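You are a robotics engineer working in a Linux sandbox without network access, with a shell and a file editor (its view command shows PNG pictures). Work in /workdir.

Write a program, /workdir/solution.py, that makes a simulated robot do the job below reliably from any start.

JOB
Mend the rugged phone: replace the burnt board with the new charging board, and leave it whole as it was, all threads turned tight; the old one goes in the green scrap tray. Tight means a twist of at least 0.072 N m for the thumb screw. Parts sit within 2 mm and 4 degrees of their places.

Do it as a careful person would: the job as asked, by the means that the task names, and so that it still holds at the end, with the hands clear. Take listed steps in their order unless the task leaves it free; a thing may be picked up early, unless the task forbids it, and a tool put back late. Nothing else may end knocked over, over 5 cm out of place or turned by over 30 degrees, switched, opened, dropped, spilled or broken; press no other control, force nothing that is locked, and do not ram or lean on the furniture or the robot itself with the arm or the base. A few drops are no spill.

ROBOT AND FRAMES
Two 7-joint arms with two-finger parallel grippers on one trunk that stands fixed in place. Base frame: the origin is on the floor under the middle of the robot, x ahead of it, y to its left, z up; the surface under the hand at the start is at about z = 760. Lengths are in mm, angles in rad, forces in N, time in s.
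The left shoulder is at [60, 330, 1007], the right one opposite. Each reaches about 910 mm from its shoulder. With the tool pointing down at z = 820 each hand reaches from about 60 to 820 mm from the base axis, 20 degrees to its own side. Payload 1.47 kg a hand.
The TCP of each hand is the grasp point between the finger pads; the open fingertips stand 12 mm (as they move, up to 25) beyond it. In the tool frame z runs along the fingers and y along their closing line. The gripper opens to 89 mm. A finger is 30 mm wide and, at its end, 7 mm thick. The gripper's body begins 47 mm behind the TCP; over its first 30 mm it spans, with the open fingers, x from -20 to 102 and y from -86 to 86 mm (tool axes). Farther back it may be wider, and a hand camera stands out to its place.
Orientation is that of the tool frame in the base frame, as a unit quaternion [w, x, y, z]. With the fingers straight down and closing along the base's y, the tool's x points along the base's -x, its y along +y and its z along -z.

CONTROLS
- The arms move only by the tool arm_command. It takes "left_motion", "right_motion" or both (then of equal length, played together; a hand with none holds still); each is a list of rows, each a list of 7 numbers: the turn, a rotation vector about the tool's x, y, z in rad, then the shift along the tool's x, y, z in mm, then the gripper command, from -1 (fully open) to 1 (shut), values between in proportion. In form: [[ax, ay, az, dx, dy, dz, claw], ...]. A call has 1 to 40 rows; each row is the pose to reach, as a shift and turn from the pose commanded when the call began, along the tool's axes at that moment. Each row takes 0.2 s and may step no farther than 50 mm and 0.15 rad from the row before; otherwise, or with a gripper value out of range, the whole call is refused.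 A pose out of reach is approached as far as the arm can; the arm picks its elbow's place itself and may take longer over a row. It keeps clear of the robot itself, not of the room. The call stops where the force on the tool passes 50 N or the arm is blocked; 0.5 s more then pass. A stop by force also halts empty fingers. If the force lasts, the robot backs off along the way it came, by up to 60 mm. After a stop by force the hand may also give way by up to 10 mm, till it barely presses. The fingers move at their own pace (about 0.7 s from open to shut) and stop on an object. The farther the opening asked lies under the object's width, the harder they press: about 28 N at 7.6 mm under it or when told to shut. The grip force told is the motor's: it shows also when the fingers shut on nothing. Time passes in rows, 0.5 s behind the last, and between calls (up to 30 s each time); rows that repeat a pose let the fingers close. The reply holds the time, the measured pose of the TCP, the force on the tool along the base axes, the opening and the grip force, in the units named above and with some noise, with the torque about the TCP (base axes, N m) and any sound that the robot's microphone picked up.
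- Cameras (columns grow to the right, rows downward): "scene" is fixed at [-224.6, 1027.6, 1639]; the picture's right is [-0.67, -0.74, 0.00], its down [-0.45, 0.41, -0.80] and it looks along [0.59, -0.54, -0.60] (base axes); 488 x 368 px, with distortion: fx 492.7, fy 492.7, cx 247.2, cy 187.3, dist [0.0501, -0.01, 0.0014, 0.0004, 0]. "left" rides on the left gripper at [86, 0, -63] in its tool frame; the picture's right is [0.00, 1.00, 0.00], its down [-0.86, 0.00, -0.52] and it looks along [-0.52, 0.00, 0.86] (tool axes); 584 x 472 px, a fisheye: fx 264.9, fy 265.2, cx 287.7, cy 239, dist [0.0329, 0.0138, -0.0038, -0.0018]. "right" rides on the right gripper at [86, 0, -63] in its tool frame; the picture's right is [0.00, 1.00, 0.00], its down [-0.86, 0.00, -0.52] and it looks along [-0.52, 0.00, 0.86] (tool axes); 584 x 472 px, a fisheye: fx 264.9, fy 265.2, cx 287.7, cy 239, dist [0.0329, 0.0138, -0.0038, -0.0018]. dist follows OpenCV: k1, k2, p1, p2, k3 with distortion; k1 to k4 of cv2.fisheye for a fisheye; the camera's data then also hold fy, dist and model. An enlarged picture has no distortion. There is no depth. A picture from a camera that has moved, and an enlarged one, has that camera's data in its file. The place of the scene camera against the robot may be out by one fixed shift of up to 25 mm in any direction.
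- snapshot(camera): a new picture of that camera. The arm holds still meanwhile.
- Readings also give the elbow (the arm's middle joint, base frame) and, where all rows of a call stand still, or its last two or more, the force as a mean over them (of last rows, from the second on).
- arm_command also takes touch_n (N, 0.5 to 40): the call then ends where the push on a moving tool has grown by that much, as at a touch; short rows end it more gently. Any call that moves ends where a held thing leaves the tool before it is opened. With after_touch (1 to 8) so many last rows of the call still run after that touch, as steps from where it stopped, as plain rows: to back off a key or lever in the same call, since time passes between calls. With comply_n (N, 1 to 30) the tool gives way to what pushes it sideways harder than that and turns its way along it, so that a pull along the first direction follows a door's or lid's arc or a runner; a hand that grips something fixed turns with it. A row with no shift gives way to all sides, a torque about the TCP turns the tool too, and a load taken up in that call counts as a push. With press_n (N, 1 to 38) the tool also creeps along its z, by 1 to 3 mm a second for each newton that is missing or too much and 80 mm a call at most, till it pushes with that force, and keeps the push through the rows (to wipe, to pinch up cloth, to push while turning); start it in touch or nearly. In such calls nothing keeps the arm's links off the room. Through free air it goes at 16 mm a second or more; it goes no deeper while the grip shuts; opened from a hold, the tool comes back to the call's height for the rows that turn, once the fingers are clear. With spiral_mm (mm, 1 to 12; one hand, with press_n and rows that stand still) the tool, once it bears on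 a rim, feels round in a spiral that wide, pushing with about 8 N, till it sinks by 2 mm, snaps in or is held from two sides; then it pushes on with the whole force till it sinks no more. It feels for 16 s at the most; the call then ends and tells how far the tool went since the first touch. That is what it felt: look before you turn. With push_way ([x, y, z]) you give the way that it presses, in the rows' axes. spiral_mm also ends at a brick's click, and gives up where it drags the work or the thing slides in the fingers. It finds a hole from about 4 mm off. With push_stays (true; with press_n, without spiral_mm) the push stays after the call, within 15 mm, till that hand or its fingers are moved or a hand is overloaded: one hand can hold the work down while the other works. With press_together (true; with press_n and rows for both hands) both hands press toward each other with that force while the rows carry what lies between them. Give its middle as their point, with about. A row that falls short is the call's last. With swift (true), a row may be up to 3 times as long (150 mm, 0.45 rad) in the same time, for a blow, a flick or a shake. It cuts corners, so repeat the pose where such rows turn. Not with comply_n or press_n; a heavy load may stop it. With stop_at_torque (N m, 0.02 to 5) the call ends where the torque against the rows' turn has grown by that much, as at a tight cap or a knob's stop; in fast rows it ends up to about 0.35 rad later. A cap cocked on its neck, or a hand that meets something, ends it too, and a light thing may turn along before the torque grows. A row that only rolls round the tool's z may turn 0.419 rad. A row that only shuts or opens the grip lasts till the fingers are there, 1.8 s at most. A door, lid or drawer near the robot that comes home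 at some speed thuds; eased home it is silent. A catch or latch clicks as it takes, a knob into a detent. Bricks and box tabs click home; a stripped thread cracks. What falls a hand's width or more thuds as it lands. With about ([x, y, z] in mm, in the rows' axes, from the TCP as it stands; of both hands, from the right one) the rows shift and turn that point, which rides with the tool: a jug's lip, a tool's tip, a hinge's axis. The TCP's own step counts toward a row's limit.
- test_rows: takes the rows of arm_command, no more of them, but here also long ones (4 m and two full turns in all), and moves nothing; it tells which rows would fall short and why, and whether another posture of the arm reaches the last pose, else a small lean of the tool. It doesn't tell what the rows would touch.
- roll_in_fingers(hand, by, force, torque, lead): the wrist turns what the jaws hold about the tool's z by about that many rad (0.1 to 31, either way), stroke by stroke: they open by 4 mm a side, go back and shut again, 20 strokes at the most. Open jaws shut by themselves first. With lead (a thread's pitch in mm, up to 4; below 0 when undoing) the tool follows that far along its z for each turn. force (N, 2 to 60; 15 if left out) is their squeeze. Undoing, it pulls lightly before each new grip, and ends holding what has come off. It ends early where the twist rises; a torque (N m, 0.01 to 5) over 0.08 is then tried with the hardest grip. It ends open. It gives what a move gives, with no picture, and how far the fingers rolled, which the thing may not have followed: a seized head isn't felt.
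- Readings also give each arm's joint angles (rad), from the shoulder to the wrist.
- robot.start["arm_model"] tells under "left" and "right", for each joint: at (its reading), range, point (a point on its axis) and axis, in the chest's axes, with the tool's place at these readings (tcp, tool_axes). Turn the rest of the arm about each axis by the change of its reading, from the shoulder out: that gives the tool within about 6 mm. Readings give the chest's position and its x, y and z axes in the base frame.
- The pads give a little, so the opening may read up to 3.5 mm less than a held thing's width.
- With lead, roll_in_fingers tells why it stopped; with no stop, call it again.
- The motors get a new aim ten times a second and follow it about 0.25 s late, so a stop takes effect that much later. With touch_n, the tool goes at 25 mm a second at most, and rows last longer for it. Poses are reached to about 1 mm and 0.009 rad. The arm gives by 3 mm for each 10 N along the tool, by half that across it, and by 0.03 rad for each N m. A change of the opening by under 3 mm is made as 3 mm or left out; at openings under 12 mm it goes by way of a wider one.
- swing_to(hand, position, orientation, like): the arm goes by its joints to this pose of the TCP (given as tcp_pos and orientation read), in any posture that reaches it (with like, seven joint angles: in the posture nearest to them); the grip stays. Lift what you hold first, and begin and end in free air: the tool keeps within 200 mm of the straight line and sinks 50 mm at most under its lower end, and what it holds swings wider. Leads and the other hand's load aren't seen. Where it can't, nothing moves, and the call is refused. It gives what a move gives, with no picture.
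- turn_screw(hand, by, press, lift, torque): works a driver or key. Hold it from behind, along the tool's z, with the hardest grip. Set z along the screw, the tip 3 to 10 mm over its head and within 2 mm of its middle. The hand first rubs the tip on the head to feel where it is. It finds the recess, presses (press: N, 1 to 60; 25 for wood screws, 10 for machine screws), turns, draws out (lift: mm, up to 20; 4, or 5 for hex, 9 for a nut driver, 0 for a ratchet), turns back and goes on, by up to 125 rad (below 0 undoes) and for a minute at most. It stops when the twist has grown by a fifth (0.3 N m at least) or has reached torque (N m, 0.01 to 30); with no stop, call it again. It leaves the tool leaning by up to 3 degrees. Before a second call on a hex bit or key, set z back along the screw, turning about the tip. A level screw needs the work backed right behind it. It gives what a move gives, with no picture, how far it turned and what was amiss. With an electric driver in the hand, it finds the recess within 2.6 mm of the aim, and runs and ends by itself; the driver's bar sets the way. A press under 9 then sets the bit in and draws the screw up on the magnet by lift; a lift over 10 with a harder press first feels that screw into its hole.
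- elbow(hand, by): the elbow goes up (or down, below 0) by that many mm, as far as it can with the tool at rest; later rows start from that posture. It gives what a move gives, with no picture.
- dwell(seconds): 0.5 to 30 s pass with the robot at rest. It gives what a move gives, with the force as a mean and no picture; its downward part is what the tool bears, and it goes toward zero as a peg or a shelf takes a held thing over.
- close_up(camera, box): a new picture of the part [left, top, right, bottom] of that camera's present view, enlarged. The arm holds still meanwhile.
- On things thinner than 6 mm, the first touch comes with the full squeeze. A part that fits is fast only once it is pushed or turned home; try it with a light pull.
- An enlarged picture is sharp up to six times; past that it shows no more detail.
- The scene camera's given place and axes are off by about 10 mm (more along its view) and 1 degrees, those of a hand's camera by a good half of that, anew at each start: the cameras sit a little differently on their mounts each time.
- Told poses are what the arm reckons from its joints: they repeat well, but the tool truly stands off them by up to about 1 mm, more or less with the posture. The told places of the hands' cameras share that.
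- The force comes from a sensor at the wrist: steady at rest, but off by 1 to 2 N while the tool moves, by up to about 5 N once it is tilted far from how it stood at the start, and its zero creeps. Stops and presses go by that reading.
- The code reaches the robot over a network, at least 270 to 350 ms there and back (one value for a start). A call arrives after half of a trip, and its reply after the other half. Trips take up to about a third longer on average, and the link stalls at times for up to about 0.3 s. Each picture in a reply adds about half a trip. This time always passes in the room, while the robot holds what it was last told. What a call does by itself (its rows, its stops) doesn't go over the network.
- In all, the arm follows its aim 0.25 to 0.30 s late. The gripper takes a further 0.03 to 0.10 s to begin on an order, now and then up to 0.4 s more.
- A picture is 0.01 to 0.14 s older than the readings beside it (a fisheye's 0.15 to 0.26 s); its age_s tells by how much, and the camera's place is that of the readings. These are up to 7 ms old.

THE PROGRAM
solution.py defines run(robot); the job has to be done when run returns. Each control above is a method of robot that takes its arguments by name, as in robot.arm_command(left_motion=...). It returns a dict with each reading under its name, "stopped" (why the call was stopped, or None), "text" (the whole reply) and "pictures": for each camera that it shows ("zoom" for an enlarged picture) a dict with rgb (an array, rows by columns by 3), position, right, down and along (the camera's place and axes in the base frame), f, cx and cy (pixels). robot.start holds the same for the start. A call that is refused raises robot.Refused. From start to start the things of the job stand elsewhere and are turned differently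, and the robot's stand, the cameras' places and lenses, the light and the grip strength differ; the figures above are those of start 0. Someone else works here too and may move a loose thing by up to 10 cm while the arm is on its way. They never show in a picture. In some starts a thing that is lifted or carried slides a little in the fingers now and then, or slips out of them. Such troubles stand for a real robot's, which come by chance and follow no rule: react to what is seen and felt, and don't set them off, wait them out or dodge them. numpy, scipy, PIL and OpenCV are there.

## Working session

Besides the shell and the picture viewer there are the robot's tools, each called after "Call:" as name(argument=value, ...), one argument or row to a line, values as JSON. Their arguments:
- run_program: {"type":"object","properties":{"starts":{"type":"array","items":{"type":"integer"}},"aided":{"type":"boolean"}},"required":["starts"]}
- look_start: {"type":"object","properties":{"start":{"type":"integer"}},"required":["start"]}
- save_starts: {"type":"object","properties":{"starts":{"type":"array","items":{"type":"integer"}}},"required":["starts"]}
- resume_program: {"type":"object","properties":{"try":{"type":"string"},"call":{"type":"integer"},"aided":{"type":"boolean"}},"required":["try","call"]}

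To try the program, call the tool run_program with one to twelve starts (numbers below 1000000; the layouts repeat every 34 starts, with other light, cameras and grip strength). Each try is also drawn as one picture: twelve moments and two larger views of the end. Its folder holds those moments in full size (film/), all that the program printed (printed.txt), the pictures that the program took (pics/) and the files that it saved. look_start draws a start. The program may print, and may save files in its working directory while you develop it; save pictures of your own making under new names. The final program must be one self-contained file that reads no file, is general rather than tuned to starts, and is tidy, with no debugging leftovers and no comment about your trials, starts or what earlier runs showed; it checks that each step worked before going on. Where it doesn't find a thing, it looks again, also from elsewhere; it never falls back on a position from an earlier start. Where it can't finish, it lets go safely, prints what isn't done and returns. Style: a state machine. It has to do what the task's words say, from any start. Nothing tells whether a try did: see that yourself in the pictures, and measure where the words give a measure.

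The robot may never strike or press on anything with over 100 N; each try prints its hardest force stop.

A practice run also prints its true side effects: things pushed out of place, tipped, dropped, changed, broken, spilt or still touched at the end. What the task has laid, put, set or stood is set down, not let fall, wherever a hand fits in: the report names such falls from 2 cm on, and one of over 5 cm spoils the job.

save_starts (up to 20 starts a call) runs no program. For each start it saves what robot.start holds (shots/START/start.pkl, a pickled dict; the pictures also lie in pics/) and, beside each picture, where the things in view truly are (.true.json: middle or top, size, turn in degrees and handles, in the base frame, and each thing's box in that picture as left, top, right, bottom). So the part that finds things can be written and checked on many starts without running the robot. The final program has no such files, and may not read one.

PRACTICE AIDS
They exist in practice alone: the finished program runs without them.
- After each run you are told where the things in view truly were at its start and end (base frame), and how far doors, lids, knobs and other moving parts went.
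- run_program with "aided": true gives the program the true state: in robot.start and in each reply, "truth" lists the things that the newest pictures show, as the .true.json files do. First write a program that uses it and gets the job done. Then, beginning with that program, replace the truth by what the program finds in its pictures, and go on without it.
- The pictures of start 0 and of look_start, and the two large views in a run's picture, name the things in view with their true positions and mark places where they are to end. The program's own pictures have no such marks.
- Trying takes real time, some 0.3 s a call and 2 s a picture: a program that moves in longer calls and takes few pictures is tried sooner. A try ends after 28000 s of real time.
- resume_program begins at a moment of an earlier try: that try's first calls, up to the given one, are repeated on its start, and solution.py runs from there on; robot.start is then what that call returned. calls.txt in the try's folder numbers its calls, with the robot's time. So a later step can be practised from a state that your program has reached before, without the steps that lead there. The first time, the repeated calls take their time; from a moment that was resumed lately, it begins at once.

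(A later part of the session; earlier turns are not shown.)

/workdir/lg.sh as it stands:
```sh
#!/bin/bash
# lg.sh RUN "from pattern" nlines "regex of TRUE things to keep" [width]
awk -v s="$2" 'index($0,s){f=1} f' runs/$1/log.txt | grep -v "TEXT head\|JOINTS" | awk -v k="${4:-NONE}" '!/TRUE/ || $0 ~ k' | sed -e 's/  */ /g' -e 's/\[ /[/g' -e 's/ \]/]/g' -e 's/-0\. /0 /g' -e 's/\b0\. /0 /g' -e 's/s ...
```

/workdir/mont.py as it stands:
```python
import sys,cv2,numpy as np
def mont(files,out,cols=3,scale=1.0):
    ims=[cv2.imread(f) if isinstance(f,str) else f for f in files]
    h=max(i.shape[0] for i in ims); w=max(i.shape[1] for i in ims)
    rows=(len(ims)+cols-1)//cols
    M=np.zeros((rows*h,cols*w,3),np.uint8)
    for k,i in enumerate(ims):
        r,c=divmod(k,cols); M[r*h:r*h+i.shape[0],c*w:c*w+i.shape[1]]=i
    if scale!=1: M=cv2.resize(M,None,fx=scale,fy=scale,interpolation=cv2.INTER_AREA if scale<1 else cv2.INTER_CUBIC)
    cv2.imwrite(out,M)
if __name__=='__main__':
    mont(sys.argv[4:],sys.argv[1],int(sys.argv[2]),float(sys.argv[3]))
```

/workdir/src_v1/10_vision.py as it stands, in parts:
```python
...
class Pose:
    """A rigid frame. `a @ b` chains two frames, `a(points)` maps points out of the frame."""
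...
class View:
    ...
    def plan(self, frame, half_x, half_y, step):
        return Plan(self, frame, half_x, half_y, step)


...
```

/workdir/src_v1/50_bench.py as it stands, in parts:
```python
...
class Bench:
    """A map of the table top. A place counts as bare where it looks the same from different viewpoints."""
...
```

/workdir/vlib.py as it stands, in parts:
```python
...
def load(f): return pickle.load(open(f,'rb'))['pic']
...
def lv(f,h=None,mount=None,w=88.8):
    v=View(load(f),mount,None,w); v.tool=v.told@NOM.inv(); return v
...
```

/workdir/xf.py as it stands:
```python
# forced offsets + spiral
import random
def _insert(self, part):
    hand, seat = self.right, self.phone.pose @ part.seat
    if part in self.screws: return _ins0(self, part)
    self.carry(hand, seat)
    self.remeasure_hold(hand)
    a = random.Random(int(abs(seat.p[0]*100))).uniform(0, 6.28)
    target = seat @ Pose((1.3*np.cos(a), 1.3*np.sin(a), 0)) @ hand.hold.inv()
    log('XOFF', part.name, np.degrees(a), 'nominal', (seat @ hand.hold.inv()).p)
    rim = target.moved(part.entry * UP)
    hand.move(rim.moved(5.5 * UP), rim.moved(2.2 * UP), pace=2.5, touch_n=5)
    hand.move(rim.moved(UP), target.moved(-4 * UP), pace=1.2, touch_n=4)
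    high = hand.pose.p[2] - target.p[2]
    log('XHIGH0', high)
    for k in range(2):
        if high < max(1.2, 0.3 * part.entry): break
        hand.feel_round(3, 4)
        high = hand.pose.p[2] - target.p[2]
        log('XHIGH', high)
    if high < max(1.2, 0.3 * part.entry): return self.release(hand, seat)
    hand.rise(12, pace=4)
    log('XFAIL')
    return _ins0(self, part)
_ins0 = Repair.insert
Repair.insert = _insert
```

Call:
run_program(
  starts=[37,50,55,38,39,40],
  aided=true,
)

```text
start 37: the program ran to its end; ended at 364 s after 162 calls; force stops 0; side effects: none; picture: runs/024_start37/film.png
truly, at the start (base frame, mm): phone holder middle [631.0, -174.0, 769.0], turned -118.0 degrees; rugged phone middle [631.0, -174.0, 783.0], turned -118.0 degrees; charging board middle [809.0, 109.0, 774.0], turned -75.0 degrees; back shell middle [631.0, -174.0, 794.0], turned -118.0 degrees; thumb screw middle [667.0, -106.0, 797.0], turned -118.0 degrees; thumb screw middle [595.0, -242.0, 797.0], turned -118.0 degrees; green scrap tray top [614.0, 88.0, 764.0], turned -105.0 degrees; scrap tray middle [614.0, 88.0, 772.0], turned -105.0 degrees; red cloth middle [709.0, -468.0, 786.0], its own corners [[718.0, -389.0, 762.0], [730.0, -473.0, 775.0], [659.0, -537.0, 760.0], [639.0, -571.0, 812.0]], 22% lying open; spare part tray middle [812.0, 73.0, 767.0], turned -75.0 degrees
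truly, at the end (base frame, mm): phone holder middle [631.0, -174.0, 769.0], turned -118.0 degrees; rugged phone middle [632.0, -174.0, 783.0], turned -118.0 degrees; charging board middle [721.0, 2.0, 763.0], turned -119.0 degrees; speaker box middle [779.0, -213.0, 768.0], turned -117.0 degrees; thick battery middle [568.0, -541.0, 764.0], turned -90.0 degrees; back shell middle [564.0, -409.0, 773.0], turned -90.0 degrees; thumb screw middle [748.0, -273.0, 768.0], turned 32.0 degrees; thumb screw middle [616.0, -373.0, 768.0], turned 56.0 degrees; burnt board middle [606.0, -224.0, 784.0], turned -118.0 degrees; green scrap tray top [614.0, 88.0, 764.0], turned -105.0 degrees
truly, parts that move: temperature dial turns from 0 (shut) to 120 (open) degrees: 0 at the start, 0 to 0 on the way, 0 at the end; warming plate switch turns from -12 (shut) to 12 (open) degrees: -12 at the start, -12 to -12 on the way, -12 at the end; charger switch turns from -12 (shut) to 12 (open) degrees: -12 at the start, -12 to -12 on the way, -12 at the end; wallet flap turns from 178 (shut) to 0 (open) degrees: 0 at the start, 0 to 0 on the way, 0 at the end; battery clip turns from 0 (shut) to 100 (open) degrees: -0 at the start, -0 to -0 on the way, -0 at the end
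While taking out the speaker: there is no level footing for the speaker
While taking out the speaker: there is no bare place for the speaker
While taking out the speaker: there is no bare place for the speaker
While taking out the speaker: there is no bare place for the speaker
While taking out the speaker: there is no bare place for the speaker
While taking out the speaker: there is no bare place for the speaker
While withdrawing: there is no bare place for the speaker
Not done: taking out the speaker; putting the burnt board in the scrap tray; fitting the new board; fitting the speaker; fitting the battery; fitting the back shell; starting the thumb screws; tightening the thumb screws

start 50: the program ran to its end; ended at 85 s after 43 calls; force stops 0; side effects: none; picture: runs/024_start50/film.png
truly, at the start (base frame, mm): phone holder middle [659.0, -143.0, 769.0], turned -47.0 degrees; rugged phone middle [659.0, -143.0, 783.0], turned -47.0 degrees; charging board middle [803.0, 119.0, 774.0], turned -71.0 degrees; back shell middle [659.0, -143.0, 794.0], turned -47.0 degrees; thumb screw middle [606.0, -87.0, 797.0], turned -47.0 degrees; thumb screw middle [711.0, -199.0, 797.0], turned -47.0 degrees; green scrap tray top [618.0, 60.0, 764.0], turned 21.0 degrees; scrap tray middle [618.0, 60.0, 772.0], turned 21.0 degrees; red cloth middle [709.0, -468.0, 786.0], its own corners [[718.0, -389.0, 762.0], [730.0, -473.0, 775.0], [659.0, -537.0, 760.0], [639.0, -571.0, 812.0]], 22% lying open; screw dish middle [815.0, -325.0, 767.0], turned -90.0 degrees; spare part tray middle [809.0, 84.0, 767.0], turned -71.0 degrees
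truly, at the end (base frame, mm): phone holder middle [659.0, -143.0, 769.0], turned -47.0 degrees; rugged phone middle [659.0, -143.0, 783.0], turned -47.0 degrees; charging board middle [804.0, 118.0, 774.0], turned -71.0 degrees; back shell middle [659.0, -143.0, 794.0], turned -47.0 degrees; thumb screw middle [606.0, -87.0, 797.0], turned -47.0 degrees; thumb screw middle [711.0, -199.0, 797.0], turned -47.0 degrees; green scrap tray top [618.0, 60.0, 764.0], turned 21.0 degrees; rugged phone leaflet middle [695.0, 449.0, 893.0], turned -101.0 degrees
truly, parts that move: temperature dial turns from 0 (shut) to 120 (open) degrees: 0 at the start, 0 to 0 on the way, 0 at the end; warming plate switch turns from -12 (shut) to 12 (open) degrees: -12 at the start, -12 to -12 on the way, -12 at the end; charger switch turns from -12 (shut) to 12 (open) degrees: -12 at the start, -12 to -12 on the way, -12 at the end; wallet flap turns from 178 (shut) to 0 (open) degrees: 0 at the start, 0 to 0 on the way, 0 at the end
While fetching the new board: there is no bare place for the new board
While fetching the new board: there is no bare place for the new board
While fetching the new board: there is no bare place for the new board
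While fetching the new board: there is no bare place for the new board
While fetching the new board: there is no bare place for the new board
While fetching the new board: there is no bare place for the new board
While withdrawing: there is no bare place for the new board
Not done: fetching the new board; taking out the thumb screws; taking off the back shell; taking out the battery; taking out the speaker; putting the burnt board in the scrap tray; fitting the new board; fitting the speaker; fitting the battery; fitting the back shell; starting the thumb screws; tightening the thumb screws

start 55: the program ran to its end; ended at 344 s after 161 calls; force stops 0; side effects: none; picture: runs/024_start55/film.png
truly, at the start (base frame, mm): phone holder middle [718.0, -281.0, 769.0], turned -99.0 degrees; rugged phone middle [718.0, -281.0, 783.0], turned -99.0 degrees; charging board middle [867.0, 127.0, 774.0], turned -99.0 degrees; back shell middle [718.0, -281.0, 794.0], turned -99.0 degrees; thumb screw middle [730.0, -205.0, 797.0], turned -99.0 degrees; thumb screw middle [705.0, -358.0, 797.0], turned -99.0 degrees; green scrap tray top [652.0, 74.0, 764.0], turned -109.0 degrees; scrap tray middle [652.0, 74.0, 772.0], turned -109.0 degrees
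truly, at the end (base frame, mm): phone holder middle [718.0, -281.0, 769.0], turned -99.0 degrees; rugged phone middle [717.0, -281.0, 783.0], turned -99.0 degrees; charging board middle [769.0, -78.0, 763.0], turned -118.0 degrees; speaker box middle [710.0, -328.0, 787.0], turned -99.0 degrees; thick battery middle [657.0, -78.0, 764.0], turned -90.0 degrees; back shell middle [625.0, -515.0, 773.0], turned -90.0 degrees; thumb screw middle [613.0, -229.0, 768.0], turned 79.0 degrees; thumb screw middle [617.0, -162.0, 768.0], turned 76.0 degrees; burnt board middle [709.0, -336.0, 784.0], turned -99.0 degrees; green scrap tray top [652.0, 74.0, 764.0], turned -109.0 degrees
truly, parts that move: temperature dial turns from 0 (shut) to 120 (open) degrees: 0 at the start, 0 to 0 on the way, 0 at the end; warming plate switch turns from -12 (shut) to 12 (open) degrees: -12 at the start, -12 to -12 on the way, -12 at the end; wallet flap turns from 178 (shut) to 0 (open) degrees: 0 at the start, 0 to 0 on the way, 0 at the end; charger switch turns from -12 (shut) to 12 (open) degrees: -12 at the start, -12 to -12 on the way, -12 at the end; tweezer leg turns from 0 (shut) to 3 (open) degrees: -0 at the start, -0 to -0 on the way, -0 at the end; battery clip turns from 0 (shut) to 100 (open) degrees: -0 at the start, -0 to -0 on the way, -0 at the end
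While taking out the speaker: there is no bare place for the speaker
While taking out the speaker: there is no bare place for the speaker
While taking out the speaker: there is no bare place for the speaker
While taking out the speaker: there is no bare place for the speaker
While taking out the speaker: there is no bare place for the speaker
While taking out the speaker: there is no bare place for the speaker
While withdrawing: there is no bare place for the speaker
Not done: taking out the speaker; putting the burnt board in the scrap tray; fitting the new board; fitting the speaker; fitting the battery; fitting the back shell; starting the thumb screws; tightening the thumb screws

start 38: the program ran to its end; ended at 795 s after 366 calls; force stops 0; side effects: none; picture: runs/024_start38/film.png
truly, at the start (base frame, mm): phone holder middle [564.0, -36.0, 769.0], turned -87.0 degrees; rugged phone middle [564.0, -36.0, 783.0], turned -87.0 degrees; charging board middle [782.0, 198.0, 774.0], turned -90.0 degrees; back shell middle [564.0, -36.0, 794.0], turned -87.0 degrees; thumb screw middle [560.0, 41.0, 797.0], turned -87.0 degrees; thumb screw middle [568.0, -113.0, 797.0], turned -87.0 degrees; green scrap tray top [641.0, 194.0, 764.0], turned -91.0 degrees; red cloth middle [659.0, -418.0, 786.0], its own corners [[668.0, -339.0, 762.0], [680.0, -423.0, 775.0], [609.0, -487.0, 760.0], [589.0, -521.0, 812.0]], 22% lying open; scrap tray middle [641.0, 194.0, 772.0], turned -91.0 degrees; screw dish middle [765.0, -275.0, 767.0], turned -90.0 degrees
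truly, at the end (base frame, mm): phone holder middle [564.0, -36.0, 769.0], turned -87.0 degrees; rugged phone middle [564.0, -36.0, 783.0], turned -87.0 degrees; charging board middle [567.0, -92.0, 784.0], turned -87.0 degrees; back shell middle [563.0, -35.0, 794.0], turned -87.0 degrees; thumb screw middle [560.0, 41.0, 797.0], turned 121.0 degrees; thumb screw middle [568.0, -113.0, 797.0], turned 153.0 degrees; burnt board middle [632.0, 193.0, 767.0], turned -170.0 degrees; green scrap tray top [641.0, 194.0, 764.0], turned -91.0 degrees; red cloth middle [659.0, -418.0, 786.0], its own corners [[668.0, -339.0, 762.0], [680.0, -423.0, 775.0], [609.0, -487.0, 760.0], [589.0, -521.0, 812.0]], 22% lying open; rugged phone leaflet middle [716.0, 501.0, 893.0], turned -91.0 degrees
truly, parts that move: temperature dial turns from 0 (shut) to 120 (open) degrees: 0 at the start, 0 to 0 on the way, 0 at the end; warming plate switch turns from -12 (shut) to 12 (open) degrees: -12 at the start, -12 to -12 on the way, -12 at the end; charger switch turns from -12 (shut) to 12 (open) degrees: -12 at the start, -12 to -12 on the way, -12 at the end; battery clip turns from 0 (shut) to 100 (open) degrees: -0 at the start, -0 to -0 on the way, -0 at the end; tweezer leg turns from 0 (shut) to 3 (open) degrees: -0 at the start, -0 to -0 on the way, -0 at the end; wallet flap turns from 178 (shut) to 0 (open) degrees: 0 at the start, 0 to 0 on the way, 0 at the end
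While taking out the speaker: there is no level footing for the speaker
The phone is mended.

start 39: the program ran to its end; ended at 826 s after 384 calls; force stops 0; side effects: none; picture: runs/024_start39/film.png
truly, at the start (base frame, mm): phone holder middle [561.0, -99.0, 769.0], turned -81.0 degrees; rugged phone middle [561.0, -99.0, 783.0], turned -81.0 degrees; charging board middle [715.0, 235.0, 774.0], turned -85.0 degrees; back shell middle [561.0, -99.0, 794.0], turned -81.0 degrees; thumb screw middle [549.0, -23.0, 797.0], turned -81.0 degrees; thumb screw middle [572.0, -175.0, 797.0], turned -81.0 degrees; green scrap tray top [559.0, 157.0, 764.0], turned -106.0 degrees; scrap tray middle [559.0, 157.0, 772.0], turned -106.0 degrees; spare part tray middle [712.0, 200.0, 767.0], turned -85.0 degrees
truly, at the end (base frame, mm): phone holder middle [561.0, -100.0, 769.0], turned -81.0 degrees; rugged phone middle [560.0, -100.0, 783.0], turned -81.0 degrees; charging board middle [569.0, -156.0, 784.0], turned -81.0 degrees; back shell middle [560.0, -100.0, 794.0], turned -81.0 degrees; thumb screw middle [549.0, -24.0, 797.0], turned 141.0 degrees; thumb screw middle [572.0, -176.0, 797.0], turned -169.0 degrees; burnt board middle [553.0, 156.0, 767.0], turned 180.0 degrees; green scrap tray top [559.0, 157.0, 764.0], turned -106.0 degrees; red cloth middle [659.0, -418.0, 786.0], its own corners [[667.0, -340.0, 761.0], [680.0, -423.0, 775.0], [609.0, -487.0, 760.0], [588.0, -520.0, 813.0]], 22% lying open; scrap tray middle [559.0, 157.0, 772.0], turned -106.0 degrees
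truly, parts that move: temperature dial turns from 0 (shut) to 120 (open) degrees: 0 at the start, 0 to 0 on the way, 0 at the end; warming plate switch turns from -12 (shut) to 12 (open) degrees: -12 at the start, -12 to -12 on the way, -12 at the end; charger switch turns from -12 (shut) to 12 (open) degrees: -12 at the start, -12 to -12 on the way, -12 at the end; battery clip turns from 0 (shut) to 100 (open) degrees: -0 at the start, -0 to -0 on the way, -0 at the end; tweezer leg turns from 0 (shut) to 3 (open) degrees: -0 at the start, -0 to -0 on the way, -0 at the end; wallet flap turns from 178 (shut) to 0 (open) degrees: 0 at the start, 0 to 0 on the way, 0 at the end
While taking out the battery: there is no level footing for the battery
While taking out the speaker: there is no level footing for the speaker
The phone is mended.

start 40: the program ran to its end; ended at 81 s after 40 calls; force stops 0; side effects: none; picture: runs/024_start40/film.png
truly, at the start (base frame, mm): phone holder middle [560.0, -133.0, 769.0], turned -94.0 degrees; rugged phone middle [560.0, -133.0, 783.0], turned -94.0 degrees; charging board middle [727.0, 110.0, 774.0], turned -87.0 degrees; back shell middle [560.0, -133.0, 794.0], turned -94.0 degrees; thumb screw middle [565.0, -56.0, 797.0], turned -94.0 degrees; thumb screw middle [555.0, -210.0, 797.0], turned -94.0 degrees; green scrap tray top [557.0, 141.0, 764.0], turned -109.0 degrees; scrap tray middle [557.0, 141.0, 772.0], turned -109.0 degrees
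truly, at the end (base frame, mm): phone holder middle [560.0, -133.0, 769.0], turned -94.0 degrees; rugged phone middle [560.0, -133.0, 783.0], turned -94.0 degrees; charging board middle [727.0, 110.0, 774.0], turned -87.0 degrees; back shell middle [560.0, -133.0, 794.0], turned -94.0 degrees; thumb screw middle [565.0, -56.0, 797.0], turned -94.0 degrees; thumb screw middle [555.0, -210.0, 797.0], turned -94.0 degrees; green scrap tray top [557.0, 141.0, 764.0], turned -109.0 degrees; rugged phone leaflet middle [620.0, 478.0, 893.0], turned -99.0 degrees; red cloth middle [609.0, -468.0, 786.0], its own corners [[618.0, -389.0, 762.0], [630.0, -473.0, 775.0], [559.0, -537.0, 760.0], [539.0, -571.0, 812.0]], 22% lying open; scrap tray middle [557.0, 141.0, 772.0], turned -109.0 degrees
truly, parts that move: wallet flap turns from 178 (shut) to 0 (open) degrees: 0 at the start, 0 to 0 on the way, 0 at the end; temperature dial turns from 0 (shut) to 120 (open) degrees: 0 at the start, 0 to 0 on the way, 0 at the end; warming plate switch turns from -12 (shut) to 12 (open) degrees: -12 at the start, -12 to -12 on the way, -12 at the end; charger switch turns from -12 (shut) to 12 (open) degrees: -12 at the start, -12 to -12 on the way, -12 at the end; battery clip turns from 0 (shut) to 100 (open) degrees: -0 at the start, -0 to -0 on the way, -0 at the end
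While fetching the new board: there is no bare place for the new board
While fetching the new board: there is no bare place for the new board
While fetching the new board: there is no bare place for the new board
While fetching the new board: there is no bare place for the new board
While fetching the new board: there is no bare place for the new board
While fetching the new board: there is no bare place for the new board
While withdrawing: there is no bare place for the new board
Not done: fetching the new board; taking out the thumb screws; taking off the back shell; taking out the battery; taking out the speaker; putting the burnt board in the scrap tray; fitting the new board; fitting the speaker; fitting the battery; fitting the back shell; starting the thumb screws; tightening the thumb screws
```

```bash
cd /workdir; cat bench_view.py; grep -h "^X" runs/024_start3[89]/log.txt; grep -h "spiral" runs/024_start3[89]/log.txt | cut -c1-400 | sed 's/  */ /g' | sed "s/'push_way[^}]*}//"
```

```text
from vlib import *
ims=[]
for r in sys.argv[1:]:
    d=pickle.load(open(sorted(glob.glob(f'runs/{r}/state_*FETCH*'))[0],'rb'))
    m=Pose(*d['right']['mount'][1:]); ph=Pose(*d['phone']['pose'][1:])
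    V=[]
    for f in sorted(glob.glob(f'runs/{r}/p*.pkl')):
        if load(f).get('model')=='fisheye' and len(V)<3: V.append(lv(f,'right',m))
    B=Bench(V,ph)
    pl=[v.plan(Pose(B.origin),280,480,4) for v in V]
    row=[(p.rgb*p.seen[...,None]).astype(np.uint8)[...,::-1] for p in pl]
    u=np.repeat(np.clip(B.unlike*600,0,255).astype(np.uint8)[...,None],3,2); u[B.unlike<0]=(128,0,0)
    o=row[1].copy(); o[B.bare]=o[B.bare]//2+np.array([0,127,0],np.uint8); o[B.raised]=(0,0,255)
    ims.append(cv2.resize(np.hstack(row+[u,o])[::-1],None,fx=1.5,fy=1.5))
mont(ims,'v/a.png',2 if len(ims)>2 else 1)
XOFF new board 86.31133957622284 nominal [566.61 -88.04 808.38]
XHIGH0 3.521422406235729
XHIGH 0.3214224062357971
XOFF speaker 183.37131477744424 nominal [566.3  -91.46 810.28]
XHIGH0 3.5249015975816747
XHIGH 0.4249015975817656
XOFF battery 331.00918755531853 nominal [564.2  -36.73 808.8 ]
XHIGH0 9.397504932389666
XHIGH 0.5975049323895973
XOFF back shell 135.36270794221056 nominal [563.62 -35.61 822.59]
XHIGH0 0.10719595146179017
XOFF new board 292.35558175844784 nominal [ 569.22 -151.8   808.77]
XHIGH0 -0.3716908898680913
XOFF speaker 237.08093646066985 nominal [ 569.27 -156.16  809.92]
XHIGH0 0.47992499125678023
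XOFF battery 113.0533935062428 nominal [ 561.08 -101.34  808.51]
XHIGH0 4.488104120467483
XHIGH 0.48810412046748297
XOFF back shell 274.83483362684774 nominal [560.57 -98.98 823.2 ]
XHIGH0 -0.0014805596067617444
 #205 t430 r 2r[0. 0. 0. 0. 0. 0. 0.19] {'press_n': 4, 'spiral_mm': 3,  -> [565.8, -88.9, 808.7] F[-0.41, -0.29, 3.48] Mz -0.05 w48.1/28 j7 -1.46 stopped in row 2 (right hand): it sank and bears again, or is held from two sides; the commanded pose is now the measured one {'the right tool went since the first 
 #228 t470 r 2r[0. 0. 0. 0. 0. 0. 0.05] {'press_n': 4, 'spiral_mm': 3,  -> [566.6, -90.4, 810.7] F[0.37, 0.36, 3.81] Mz 0.02 w54.0/28 j7 -1.05 stopped in row 2 (right hand): it sank and bears again, or is held from two sides; the commanded pose is now the measured one {'the right tool went since the first 
 #251 t510 r 2r[0. 0. 0. 0. 0. 0. 0.05] {'press_n': 4, 'spiral_mm': 3,  -> [563.1, -35.6, 809.4] F[0.27, -0.45, 2.13] Mz 0.02 w54.0/28 j7 -0.95 stopped in row 2 (right hand): it sank and bears again, or is held from two sides; the commanded pose is now the measured one {'the right tool went since the first
 #259 t522 r 2r[0. 0. 0. 0. 0. 0. 0.05] {'press_n': 4, 'spiral_mm': 3,  -> [560.8, -98.5, 809.0] F[-0.15, 1.02, 2.87] Mz -0.04 w54.0/28 j7 -1.15 stopped in row 2 (right hand): it sank and bears again, or is held from two sides; the commanded pose is now the measured one {'the right tool went since the fir
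```

```bash
cd /workdir && cat > bench_view.py <<'E'
from vlib import *
def overviews(r):
    d=pickle.load(open(sorted(glob.glob(f'runs/{r}/state_*FETCH*'))[0],'rb'))
    m=Pose(*d['right']['mount'][1:]); ph=Pose(*d['phone']['pose'][1:])
    V=[]
    for f in sorted(glob.glob(f'runs/{r}/p*.pkl')):
        if load(f).get('model')=='fisheye' and len(V)<3: V.append(lv(f,'right',m,12))
    return V,ph,d
if __name__=='__main__':
  ims=[]
  for r in sys.argv[1:]:
    V,ph,d=overviews(r)
    B=Bench(V,ph)
    pl=[v.plan(Pose(B.origin),280,480,4) for v in V]
    row=[(p.rgb*p.seen[...,None]).astype(np.uint8)[...,::-1] for p in pl]
    o=row[1].copy(); o[B.bare]=o[B.bare]//2+np.array([0,127,0],np.uint8); o[B.raised]=(0,0,255)
    ims.append(cv2.resize(np.hstack(row+[o])[::-1],None,fx=1.4,fy=1.4))
  mont(ims,'v/a.png',2 if len(ims)>2 else 1)
E
python3 bench_view.py 024_start37 024_start50 024_start55 024_start40 024_start38 024_start39
```

```text
(no output)
```

View /workdir/v/a.png

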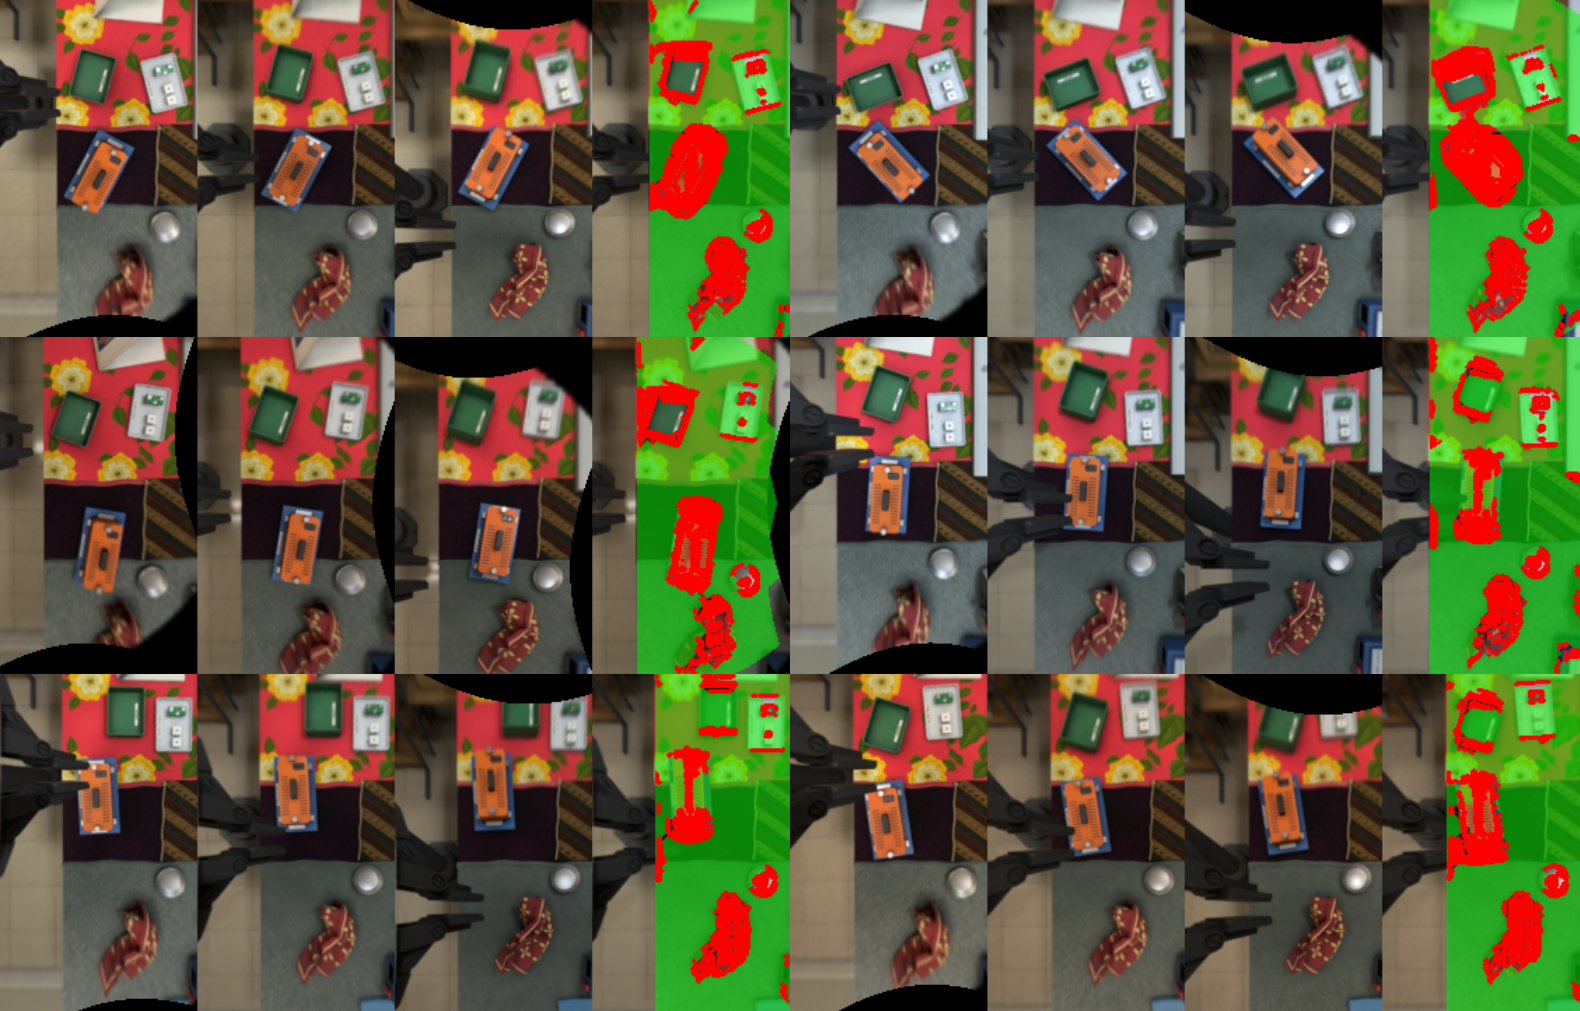

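```bash
cd /workdir && for r in 37 38 39; do echo == $r; grep -B9 "SETBACK.*footing" runs/024_start$r/log.txt | grep -v "JOINTS\|TEXT" | sed 's/  */ /g' | cut -c1-170; done; for r in 50 40; do echo == $r;  ./lg.sh 024_start$r "STATE FETCH" 22 "charging"; done
```

```text
== 37
 #154 close_up [184, 198, 393, 407]
 fit [ 777.54 -221.84 815.52] yaw -117.95 tilt 11.46 1.00
 fit [ 777.48 -221.93 815.45] yaw -118.15 tilt 11.95 1.00
 #155 t347 r 5r[-0. 0. 0.01 -8.36 -0.49 37.43 0.05] {'touch_n': 4} -> [774.5, -224.8, 793.7] F[0.0, 0.1, 0.3] Mz 0.00 w54.1/28 j7 -0.94 
 TRUE speaker box [779.0, -213.0, 772.0] -118.0 12
 #156 t348 r 11r[ 0. 0. 0. -3.35 0.05 15.65 0.05] {'touch_n': 3} -> [774.6, -224.8, 791.7] F[0.3, -0.2, 0.6] Mz 0.01 w54.1/27 j7 -0.94 stopped in row 4 (right hand): F wa
 TRUE speaker box [780.0, -213.0, 770.0] -118.0 12
 #157 t350 r 3r[ 0. 0. 0. 8.37 -0.12 -39.11 0.05] -> [773.7, -225.2, 831.5] F[0.3, 0.1, -0.3] Mz 0.01 w54.1/28 j7 -0.93 
 TRUE speaker box [779.0, -213.0, 810.0] -118.0 12
SETBACK Setback there is no level footing for the speaker
== 38
 fit [751.81 -81.87 814.55] yaw -117.96 tilt 11.50 1.00
 fit [754.6 -83.42 814.49] yaw -117.96 tilt 11.43 0.89
 fit [751.74 -81.98 814.46] yaw -118.23 tilt 12.22 1.00
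 #155 t342 r 5r[ 0. -0. 0.01 -7.95 -0.12 37.25 0.05] {'touch_n': 4} -> [749.7, -85.6, 793.6] F[0.0, 0.1, -0.8] Mz -0.02 w54.0/28 j7 -0.72 
 TRUE speaker box [756.0, -75.0, 772.0] -119.0 12
 #156 t343 r 11r[ 0. 0. 0. -3.3 0. 15.66 0.05] {'touch_n': 3} -> [750.0, -85.5, 791.9] F[0.0, 0.1, -0.1] Mz -0.02 w54.0/28 j7 -0.72 stopped in row 4 (right hand): F was a
 TRUE speaker box [756.0, -75.0, 770.0] -119.0 12
 #157 t345 r 3r[ 0. 0. 0. 8.26 -0.01 -39.14 0.05] -> [749.6, -85.7, 831.8] F[0.0, 0.2, -0.9] Mz -0.02 w54.0/28 j7 -0.72 
 TRUE speaker box [756.0, -75.0, 810.0] -119.0 12
SETBACK Setback there is no level footing for the speaker
== 39
 #138 close_up [162, 171, 414, 424]
 fit [ 716.68 -154.3 811.55] yaw -90.01 tilt 0.20 0.97
 fit [ 716.64 -153.99 811.85] yaw -89.95 tilt 0.09 0.95
 #139 t308 r 5r[ 0. -0. 0. -0.49 0.38 34.89 0.05] {'touch_n': 4} -> [717.0, -151.8, 792.1] F[0.1, 0.1, -0.6] Mz -0.02 w54.0/28 j7 -1.20 
 TRUE thick battery [717.0, -154.0, 773.0] -90.0 0
 #140 t310 r 11r[ 0. 0. 0. 0.01 0.07 16. 0.05] {'touch_n': 3} -> [716.9, -151.3, 789.6] F[-0.3, 0.0, 0.1] Mz -0.01 w54.0/28 j7 -1.20 stopped in row 4 (right hand): F was 
 TRUE thick battery [717.0, -154.0, 770.0] -90.0 0
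 #141 t312 r 3r[ 0. 0. 0. -0.03 -0.16 -40. 0.05] -> [717.1, -151.6, 829.4] F[0.2, 0.1, -0.8] Mz -0.02 w54.0/28 j7 -1.21 
 TRUE thick battery [717.0, -154.0, 810.0] -90.0 0
SETBACK Setback there is no level footing for the battery
--
 fit [748.57 -73.08 814.59] yaw -118.37 tilt 11.35 1.00
 fit [751.35 -74.64 814.52] yaw -118.35 tilt 11.27 0.88
 fit [748.79 -72.64 815.28] yaw -118.34 tilt 11.95 0.96
 #163 t350 r 5r[-0. 0. 0. -8.59 0.14 37.25 0.05] {'touch_n': 4} -> [747.0, -77.3, 793.9] F[0.3, 0.3, -0.4] Mz -0.01 w54.0/28 j7 -0.73 
 TRUE speaker box [753.0, -66.0, 772.0] -118.0 12
 #164 t352 r 11r[ 0. 0. 0. -3.31 -0.01 15.65 0.05] {'touch_n': 3} -> [746.8, -77.2, 791.8] F[0.7, 0.4, 0.1] Mz 0.00 w54.0/28 j7 -0.73 stopped in row 4 (right hand): F was
 TRUE speaker box [753.0, -66.0, 770.0] -118.0 12
 #165 t353 r 3r[ 0. 0. 0. 8.28 0.04 -39.13 0.05] -> [746.8, -77.7, 831.9] F[0.4, 0.0, -0.5] Mz -0.01 w54.0/28 j7 -0.73 
 TRUE speaker box [753.0, -67.0, 810.0] -118.0 12
SETBACK Setback there is no level footing for the speaker
== 50
STATE FETCH_BOARD after call 27
 #28 t58 l 9r[0.3 -0.08 -0.73 5.82 -292.36 144.25 0.19] -> [791.9, 119.5, 851.2] F[0.3, 0, 0.3] w35.9/0 
 #29 t60 l 2r[0 0 0 0 0 0 0.19] -> [791.6, 118.6, 850.9] F[0.44, 0.09, 0.87] w35.9/0 
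 #30 close_up [234, 221, 342, 329]
 fit [801.1 125.29 785.32] yaw 110.82 tilt 16.72 0.30
 fit [798.54 124.23 772.53] yaw 110.00 tilt 12.65 0.33
 #31 close_up [180, 155, 393, 368]
 #32 close_up [233, 198, 353, 317]
 fit [802.28 118.3 775.85] yaw -71.09 tilt 1.84 1.00
 fit [802.29 118.3 775.86] yaw -71.09 tilt 1.83 1.00
 #33 t63 l 2r[-0.05 0 0.13 2.79 4.72 19.24 0.19] -> [802, 118.1, 834] F[0.3, -0.3, 0.3] w35.9/0 
 #34 t65 l 4r[0 0 0 -10.55 -0.03 29.15 0.19] T6 -> [801.8, 118, 803.3] F[0.6, -0.4, 0.6] w35.9/0 
 #35 t67 l 4r[0 0 0 -1.71 0 4.7 0.19] T4 -> [801.9, 118.4, 798.2] F[0.5, -0.2, 0.6] w35.9/0 
 #36 t68 l 1r[0 0 0 0 0 0 0.73] -> [801.9, 118.3, 798.3] F[0.48, -0.25, 0.65] w24.1/28 
 #37 t70 l 5r[0 0 0 4.1 0.01 -11.28 0.73] -> [802.5, 118.6, 810.6] F[0.6, -0.3, 0.2] w24.1/28 
 TRUE charging board [804, 119, 786] -71 0
SETBACK Setback there is no bare place for the new board
STATE FETCH_BOARD after call 37
SETBACK Setback there is no bare place for the new board
STATE FETCH_BOARD after call 37
SETBACK Setback there is no bare place for the new board
STATE FETCH_BOARD after call 37
== 40
STATE FETCH_BOARD after call 27
 #28 t58 l 9r[0.04 -0.17 -0.4 10.51 -287.87 133.8 0.19] -> [725, 105.4, 848.4] F[0.1, -0.3, 0] w35.9/0 
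 #29 t59 l 2r[0 0 0 0 0 0 0.19] -> [725.1, 105.3, 848.7] F[0.24, -0.2, 0.05] w35.9/0 
 #30 close_up [228, 179, 344, 295]
 fit [726.36 110.61 776.28] yaw -86.84 tilt 1.88 1.00
 fit [726.36 110.61 776.28] yaw -86.83 tilt 1.88 1.00
 fit [726.82 110.52 777.] yaw -87.00 tilt 0.00 0.92
 #31 t61 l 1r[0 0 -0.05 1.21 -4.77 15.86 0.19] -> [726.7, 109.7, 833] F[0.2, -0.6, 0.1] w35.9/0 
 #32 t63 l 4r[0 0 0 0.02 -0.14 31.02 0.19] T6 -> [726.5, 110.5, 801.7] F[0.3, 0, 0] w35.9/0 
 #33 t65 l 4r[0 0 0 0 0 5. 0.19] T4 -> [726.4, 110, 796.5] F[0.3, 0, 0] w35.9/0 
 #34 t66 l 1r[0 0 0 0 0 0 0.73] -> [726.5, 110, 796.8] F[0.27, -0.24, -0.03] w24.2/28 
 #35 t68 l 5r[0 0 0 0.01 -0.01 -12. 0.73] -> [726.3, 110.5, 808.6] F[0.2, -0.1, -0.2] w24.2/28 
 TRUE charging board [727, 110, 786] -87 0
SETBACK Setback there is no bare place for the new board
STATE FETCH_BOARD after call 35
SETBACK Setback there is no bare place for the new board
STATE FETCH_BOARD after call 35
SETBACK Setback there is no bare place for the new board
STATE FETCH_BOARD after call 35
SETBACK Setback there is no bare place for the new board
STATE FETCH_BOARD after call 35
SETBACK Setback there is no bare place for the new board
```

```bash
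cd /workdir && cat > t31.py <<'E'
from bench_view import *
ims=[]
for r in sys.argv[1:]:
    V,ph,d=overviews(r)
    for v in (V[0],V[2]): ims.append(np.clip(v.rgb,0,255).astype(np.uint8)[...,::-1])
    print(ph.p,[v.camera.p for v in V])
mont(ims,'v/a.png',2)
E
python3 t31.py 024_start55 024_start39; python3 - <<'E'
import json,glob
for k in range(34):
    T={}
    for f in glob.glob(f'/workdir/shots/{k}/**/*.true.json',recursive=True):
        j=json.load(open(f)); 
        for x in (j['things'] if isinstance(j,dict) else j):
            if 'centre' in x: T[x['name']]=x
    g=lambda n:('%d,%d/%d'%(*T[n]['centre'][:2],T[n].get('yaw',0)) if n in T else '-')
    print(k,'ph',g('back shell'),'tray',g('scrap tray'),'new',g('charging board'),'rag',g('red cloth'))
print(sorted(T))
E
```

```text
[ 717.17 -281.14  795.  ] [array([ 618.12,   20.88, 1089.04]), array([ 618.55, -168.42, 1089.04]), array([ 618.35, -358.92, 1089.34])]
[560.71 -99.29 795.  ] [array([ 624.12,   19.86, 1093.55]), array([ 621.99, -170.34, 1093.27]), array([ 621.69, -360.14, 1092.57])]
0 ph 541,-2/-64 tray 490,213/-95 new 676,279/-82 rag 609,-368/0
1 ph 607,-255/-63 tray 585,63/-109 new 746,91/-92 rag -
2 ph 623,0/-110 tray 634,258/-100 new 796,286/-103 rag 709,-368/0
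3 ph 631,-174/-118 tray 614,88/-105 new 809,109/-75 rag 709,-468/0
4 ph 564,-36/-87 tray 641,194/-91 new 782,198/-90 rag -
5 ph 561,-99/-81 tray 559,157/-106 new 715,235/-85 rag 659,-418/0
6 ph 560,-133/-94 tray 557,141/-109 new 727,110/-87 rag -
7 ph 674,-201/-104 tray 699,82/-112 new 855,142/-83 rag -
8 ph 616,-263/-89 tray 551,108/-88 new 735,133/-75 rag -
9 ph 521,-103/-69 tray 566,217/86 new 731,263/-93 rag -
10 ph 609,-161/-124 tray 543,42/-90 new 739,104/-93 rag 659,-518/0
11 ph 702,-93/-52 tray 680,139/-89 new 871,185/-89 rag -
12 ph 633,-202/-75 tray 631,68/164 new 789,140/-93 rag -
13 ph 600,-155/-68 tray 564,81/-72 new 784,130/-91 rag -
14 ph 611,-159/-88 tray 606,134/-95 new 768,119/-87 rag 659,-468/0
15 ph 717,-121/-84 tray 645,151/-77 new 879,201/-87 rag 759,-418/0
16 ph 659,-143/-47 tray 618,60/21 new 803,119/-71 rag -
17 ph 582,-161/-62 tray 547,86/-81 new 769,107/-87 rag -
18 ph 614,-145/-81 tray 580,96/-97 new 762,131/-82 rag 659,-468/0
19 ph 588,-274/-125 tray 602,7/83 new 754,124/-79 rag 659,-518/0
20 ph 610,-150/-119 tray 596,87/-81 new 770,107/-109 rag -
21 ph 718,-281/-99 tray 652,74/-109 new 867,127/-99 rag -
22 ph 615,-133/-68 tray 550,125/-88 new 769,177/-124 rag 659,-418/0
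23 ph 539,-305/-81 tray 516,58/-109 new 686,88/-85 rag 609,-518/0
24 ph 628,-93/-97 tray 555,115/-105 new 782,223/-95 rag -
25 ph 544,-92/-100 tray 529,140/-86 new 694,173/-81 rag 609,-468/0
26 ph 647,-170/-75 tray 636,190/-80 new 786,200/-88 rag -
27 ph 669,-232/-78 tray 652,57/-77 new 869,103/-88 rag -
28 ph 580,-145/-76 tray 534,127/-98 new 692,153/-80 rag 609,-468/0
29 ph 528,-111/-77 tray 555,155/-94 new 716,142/-85 rag -
30 ph 563,-138/-64 tray 539,139/-74 new 688,172/-87 rag 609,-468/0
31 ph 677,-91/-98 tray 693,163/-96 new 862,173/-108 rag -
32 ph 605,-133/-113 tray 575,128/-107 new 768,156/-88 rag -
33 ph 603,-241/-50 tray 598,63/159 new 759,118/-89 rag 659,-468/0
['back shell', 'charging board', 'phone holder', 'red cloth', 'rugged phone', 'scrap tray', 'screw dish', 'thumb screw']
```

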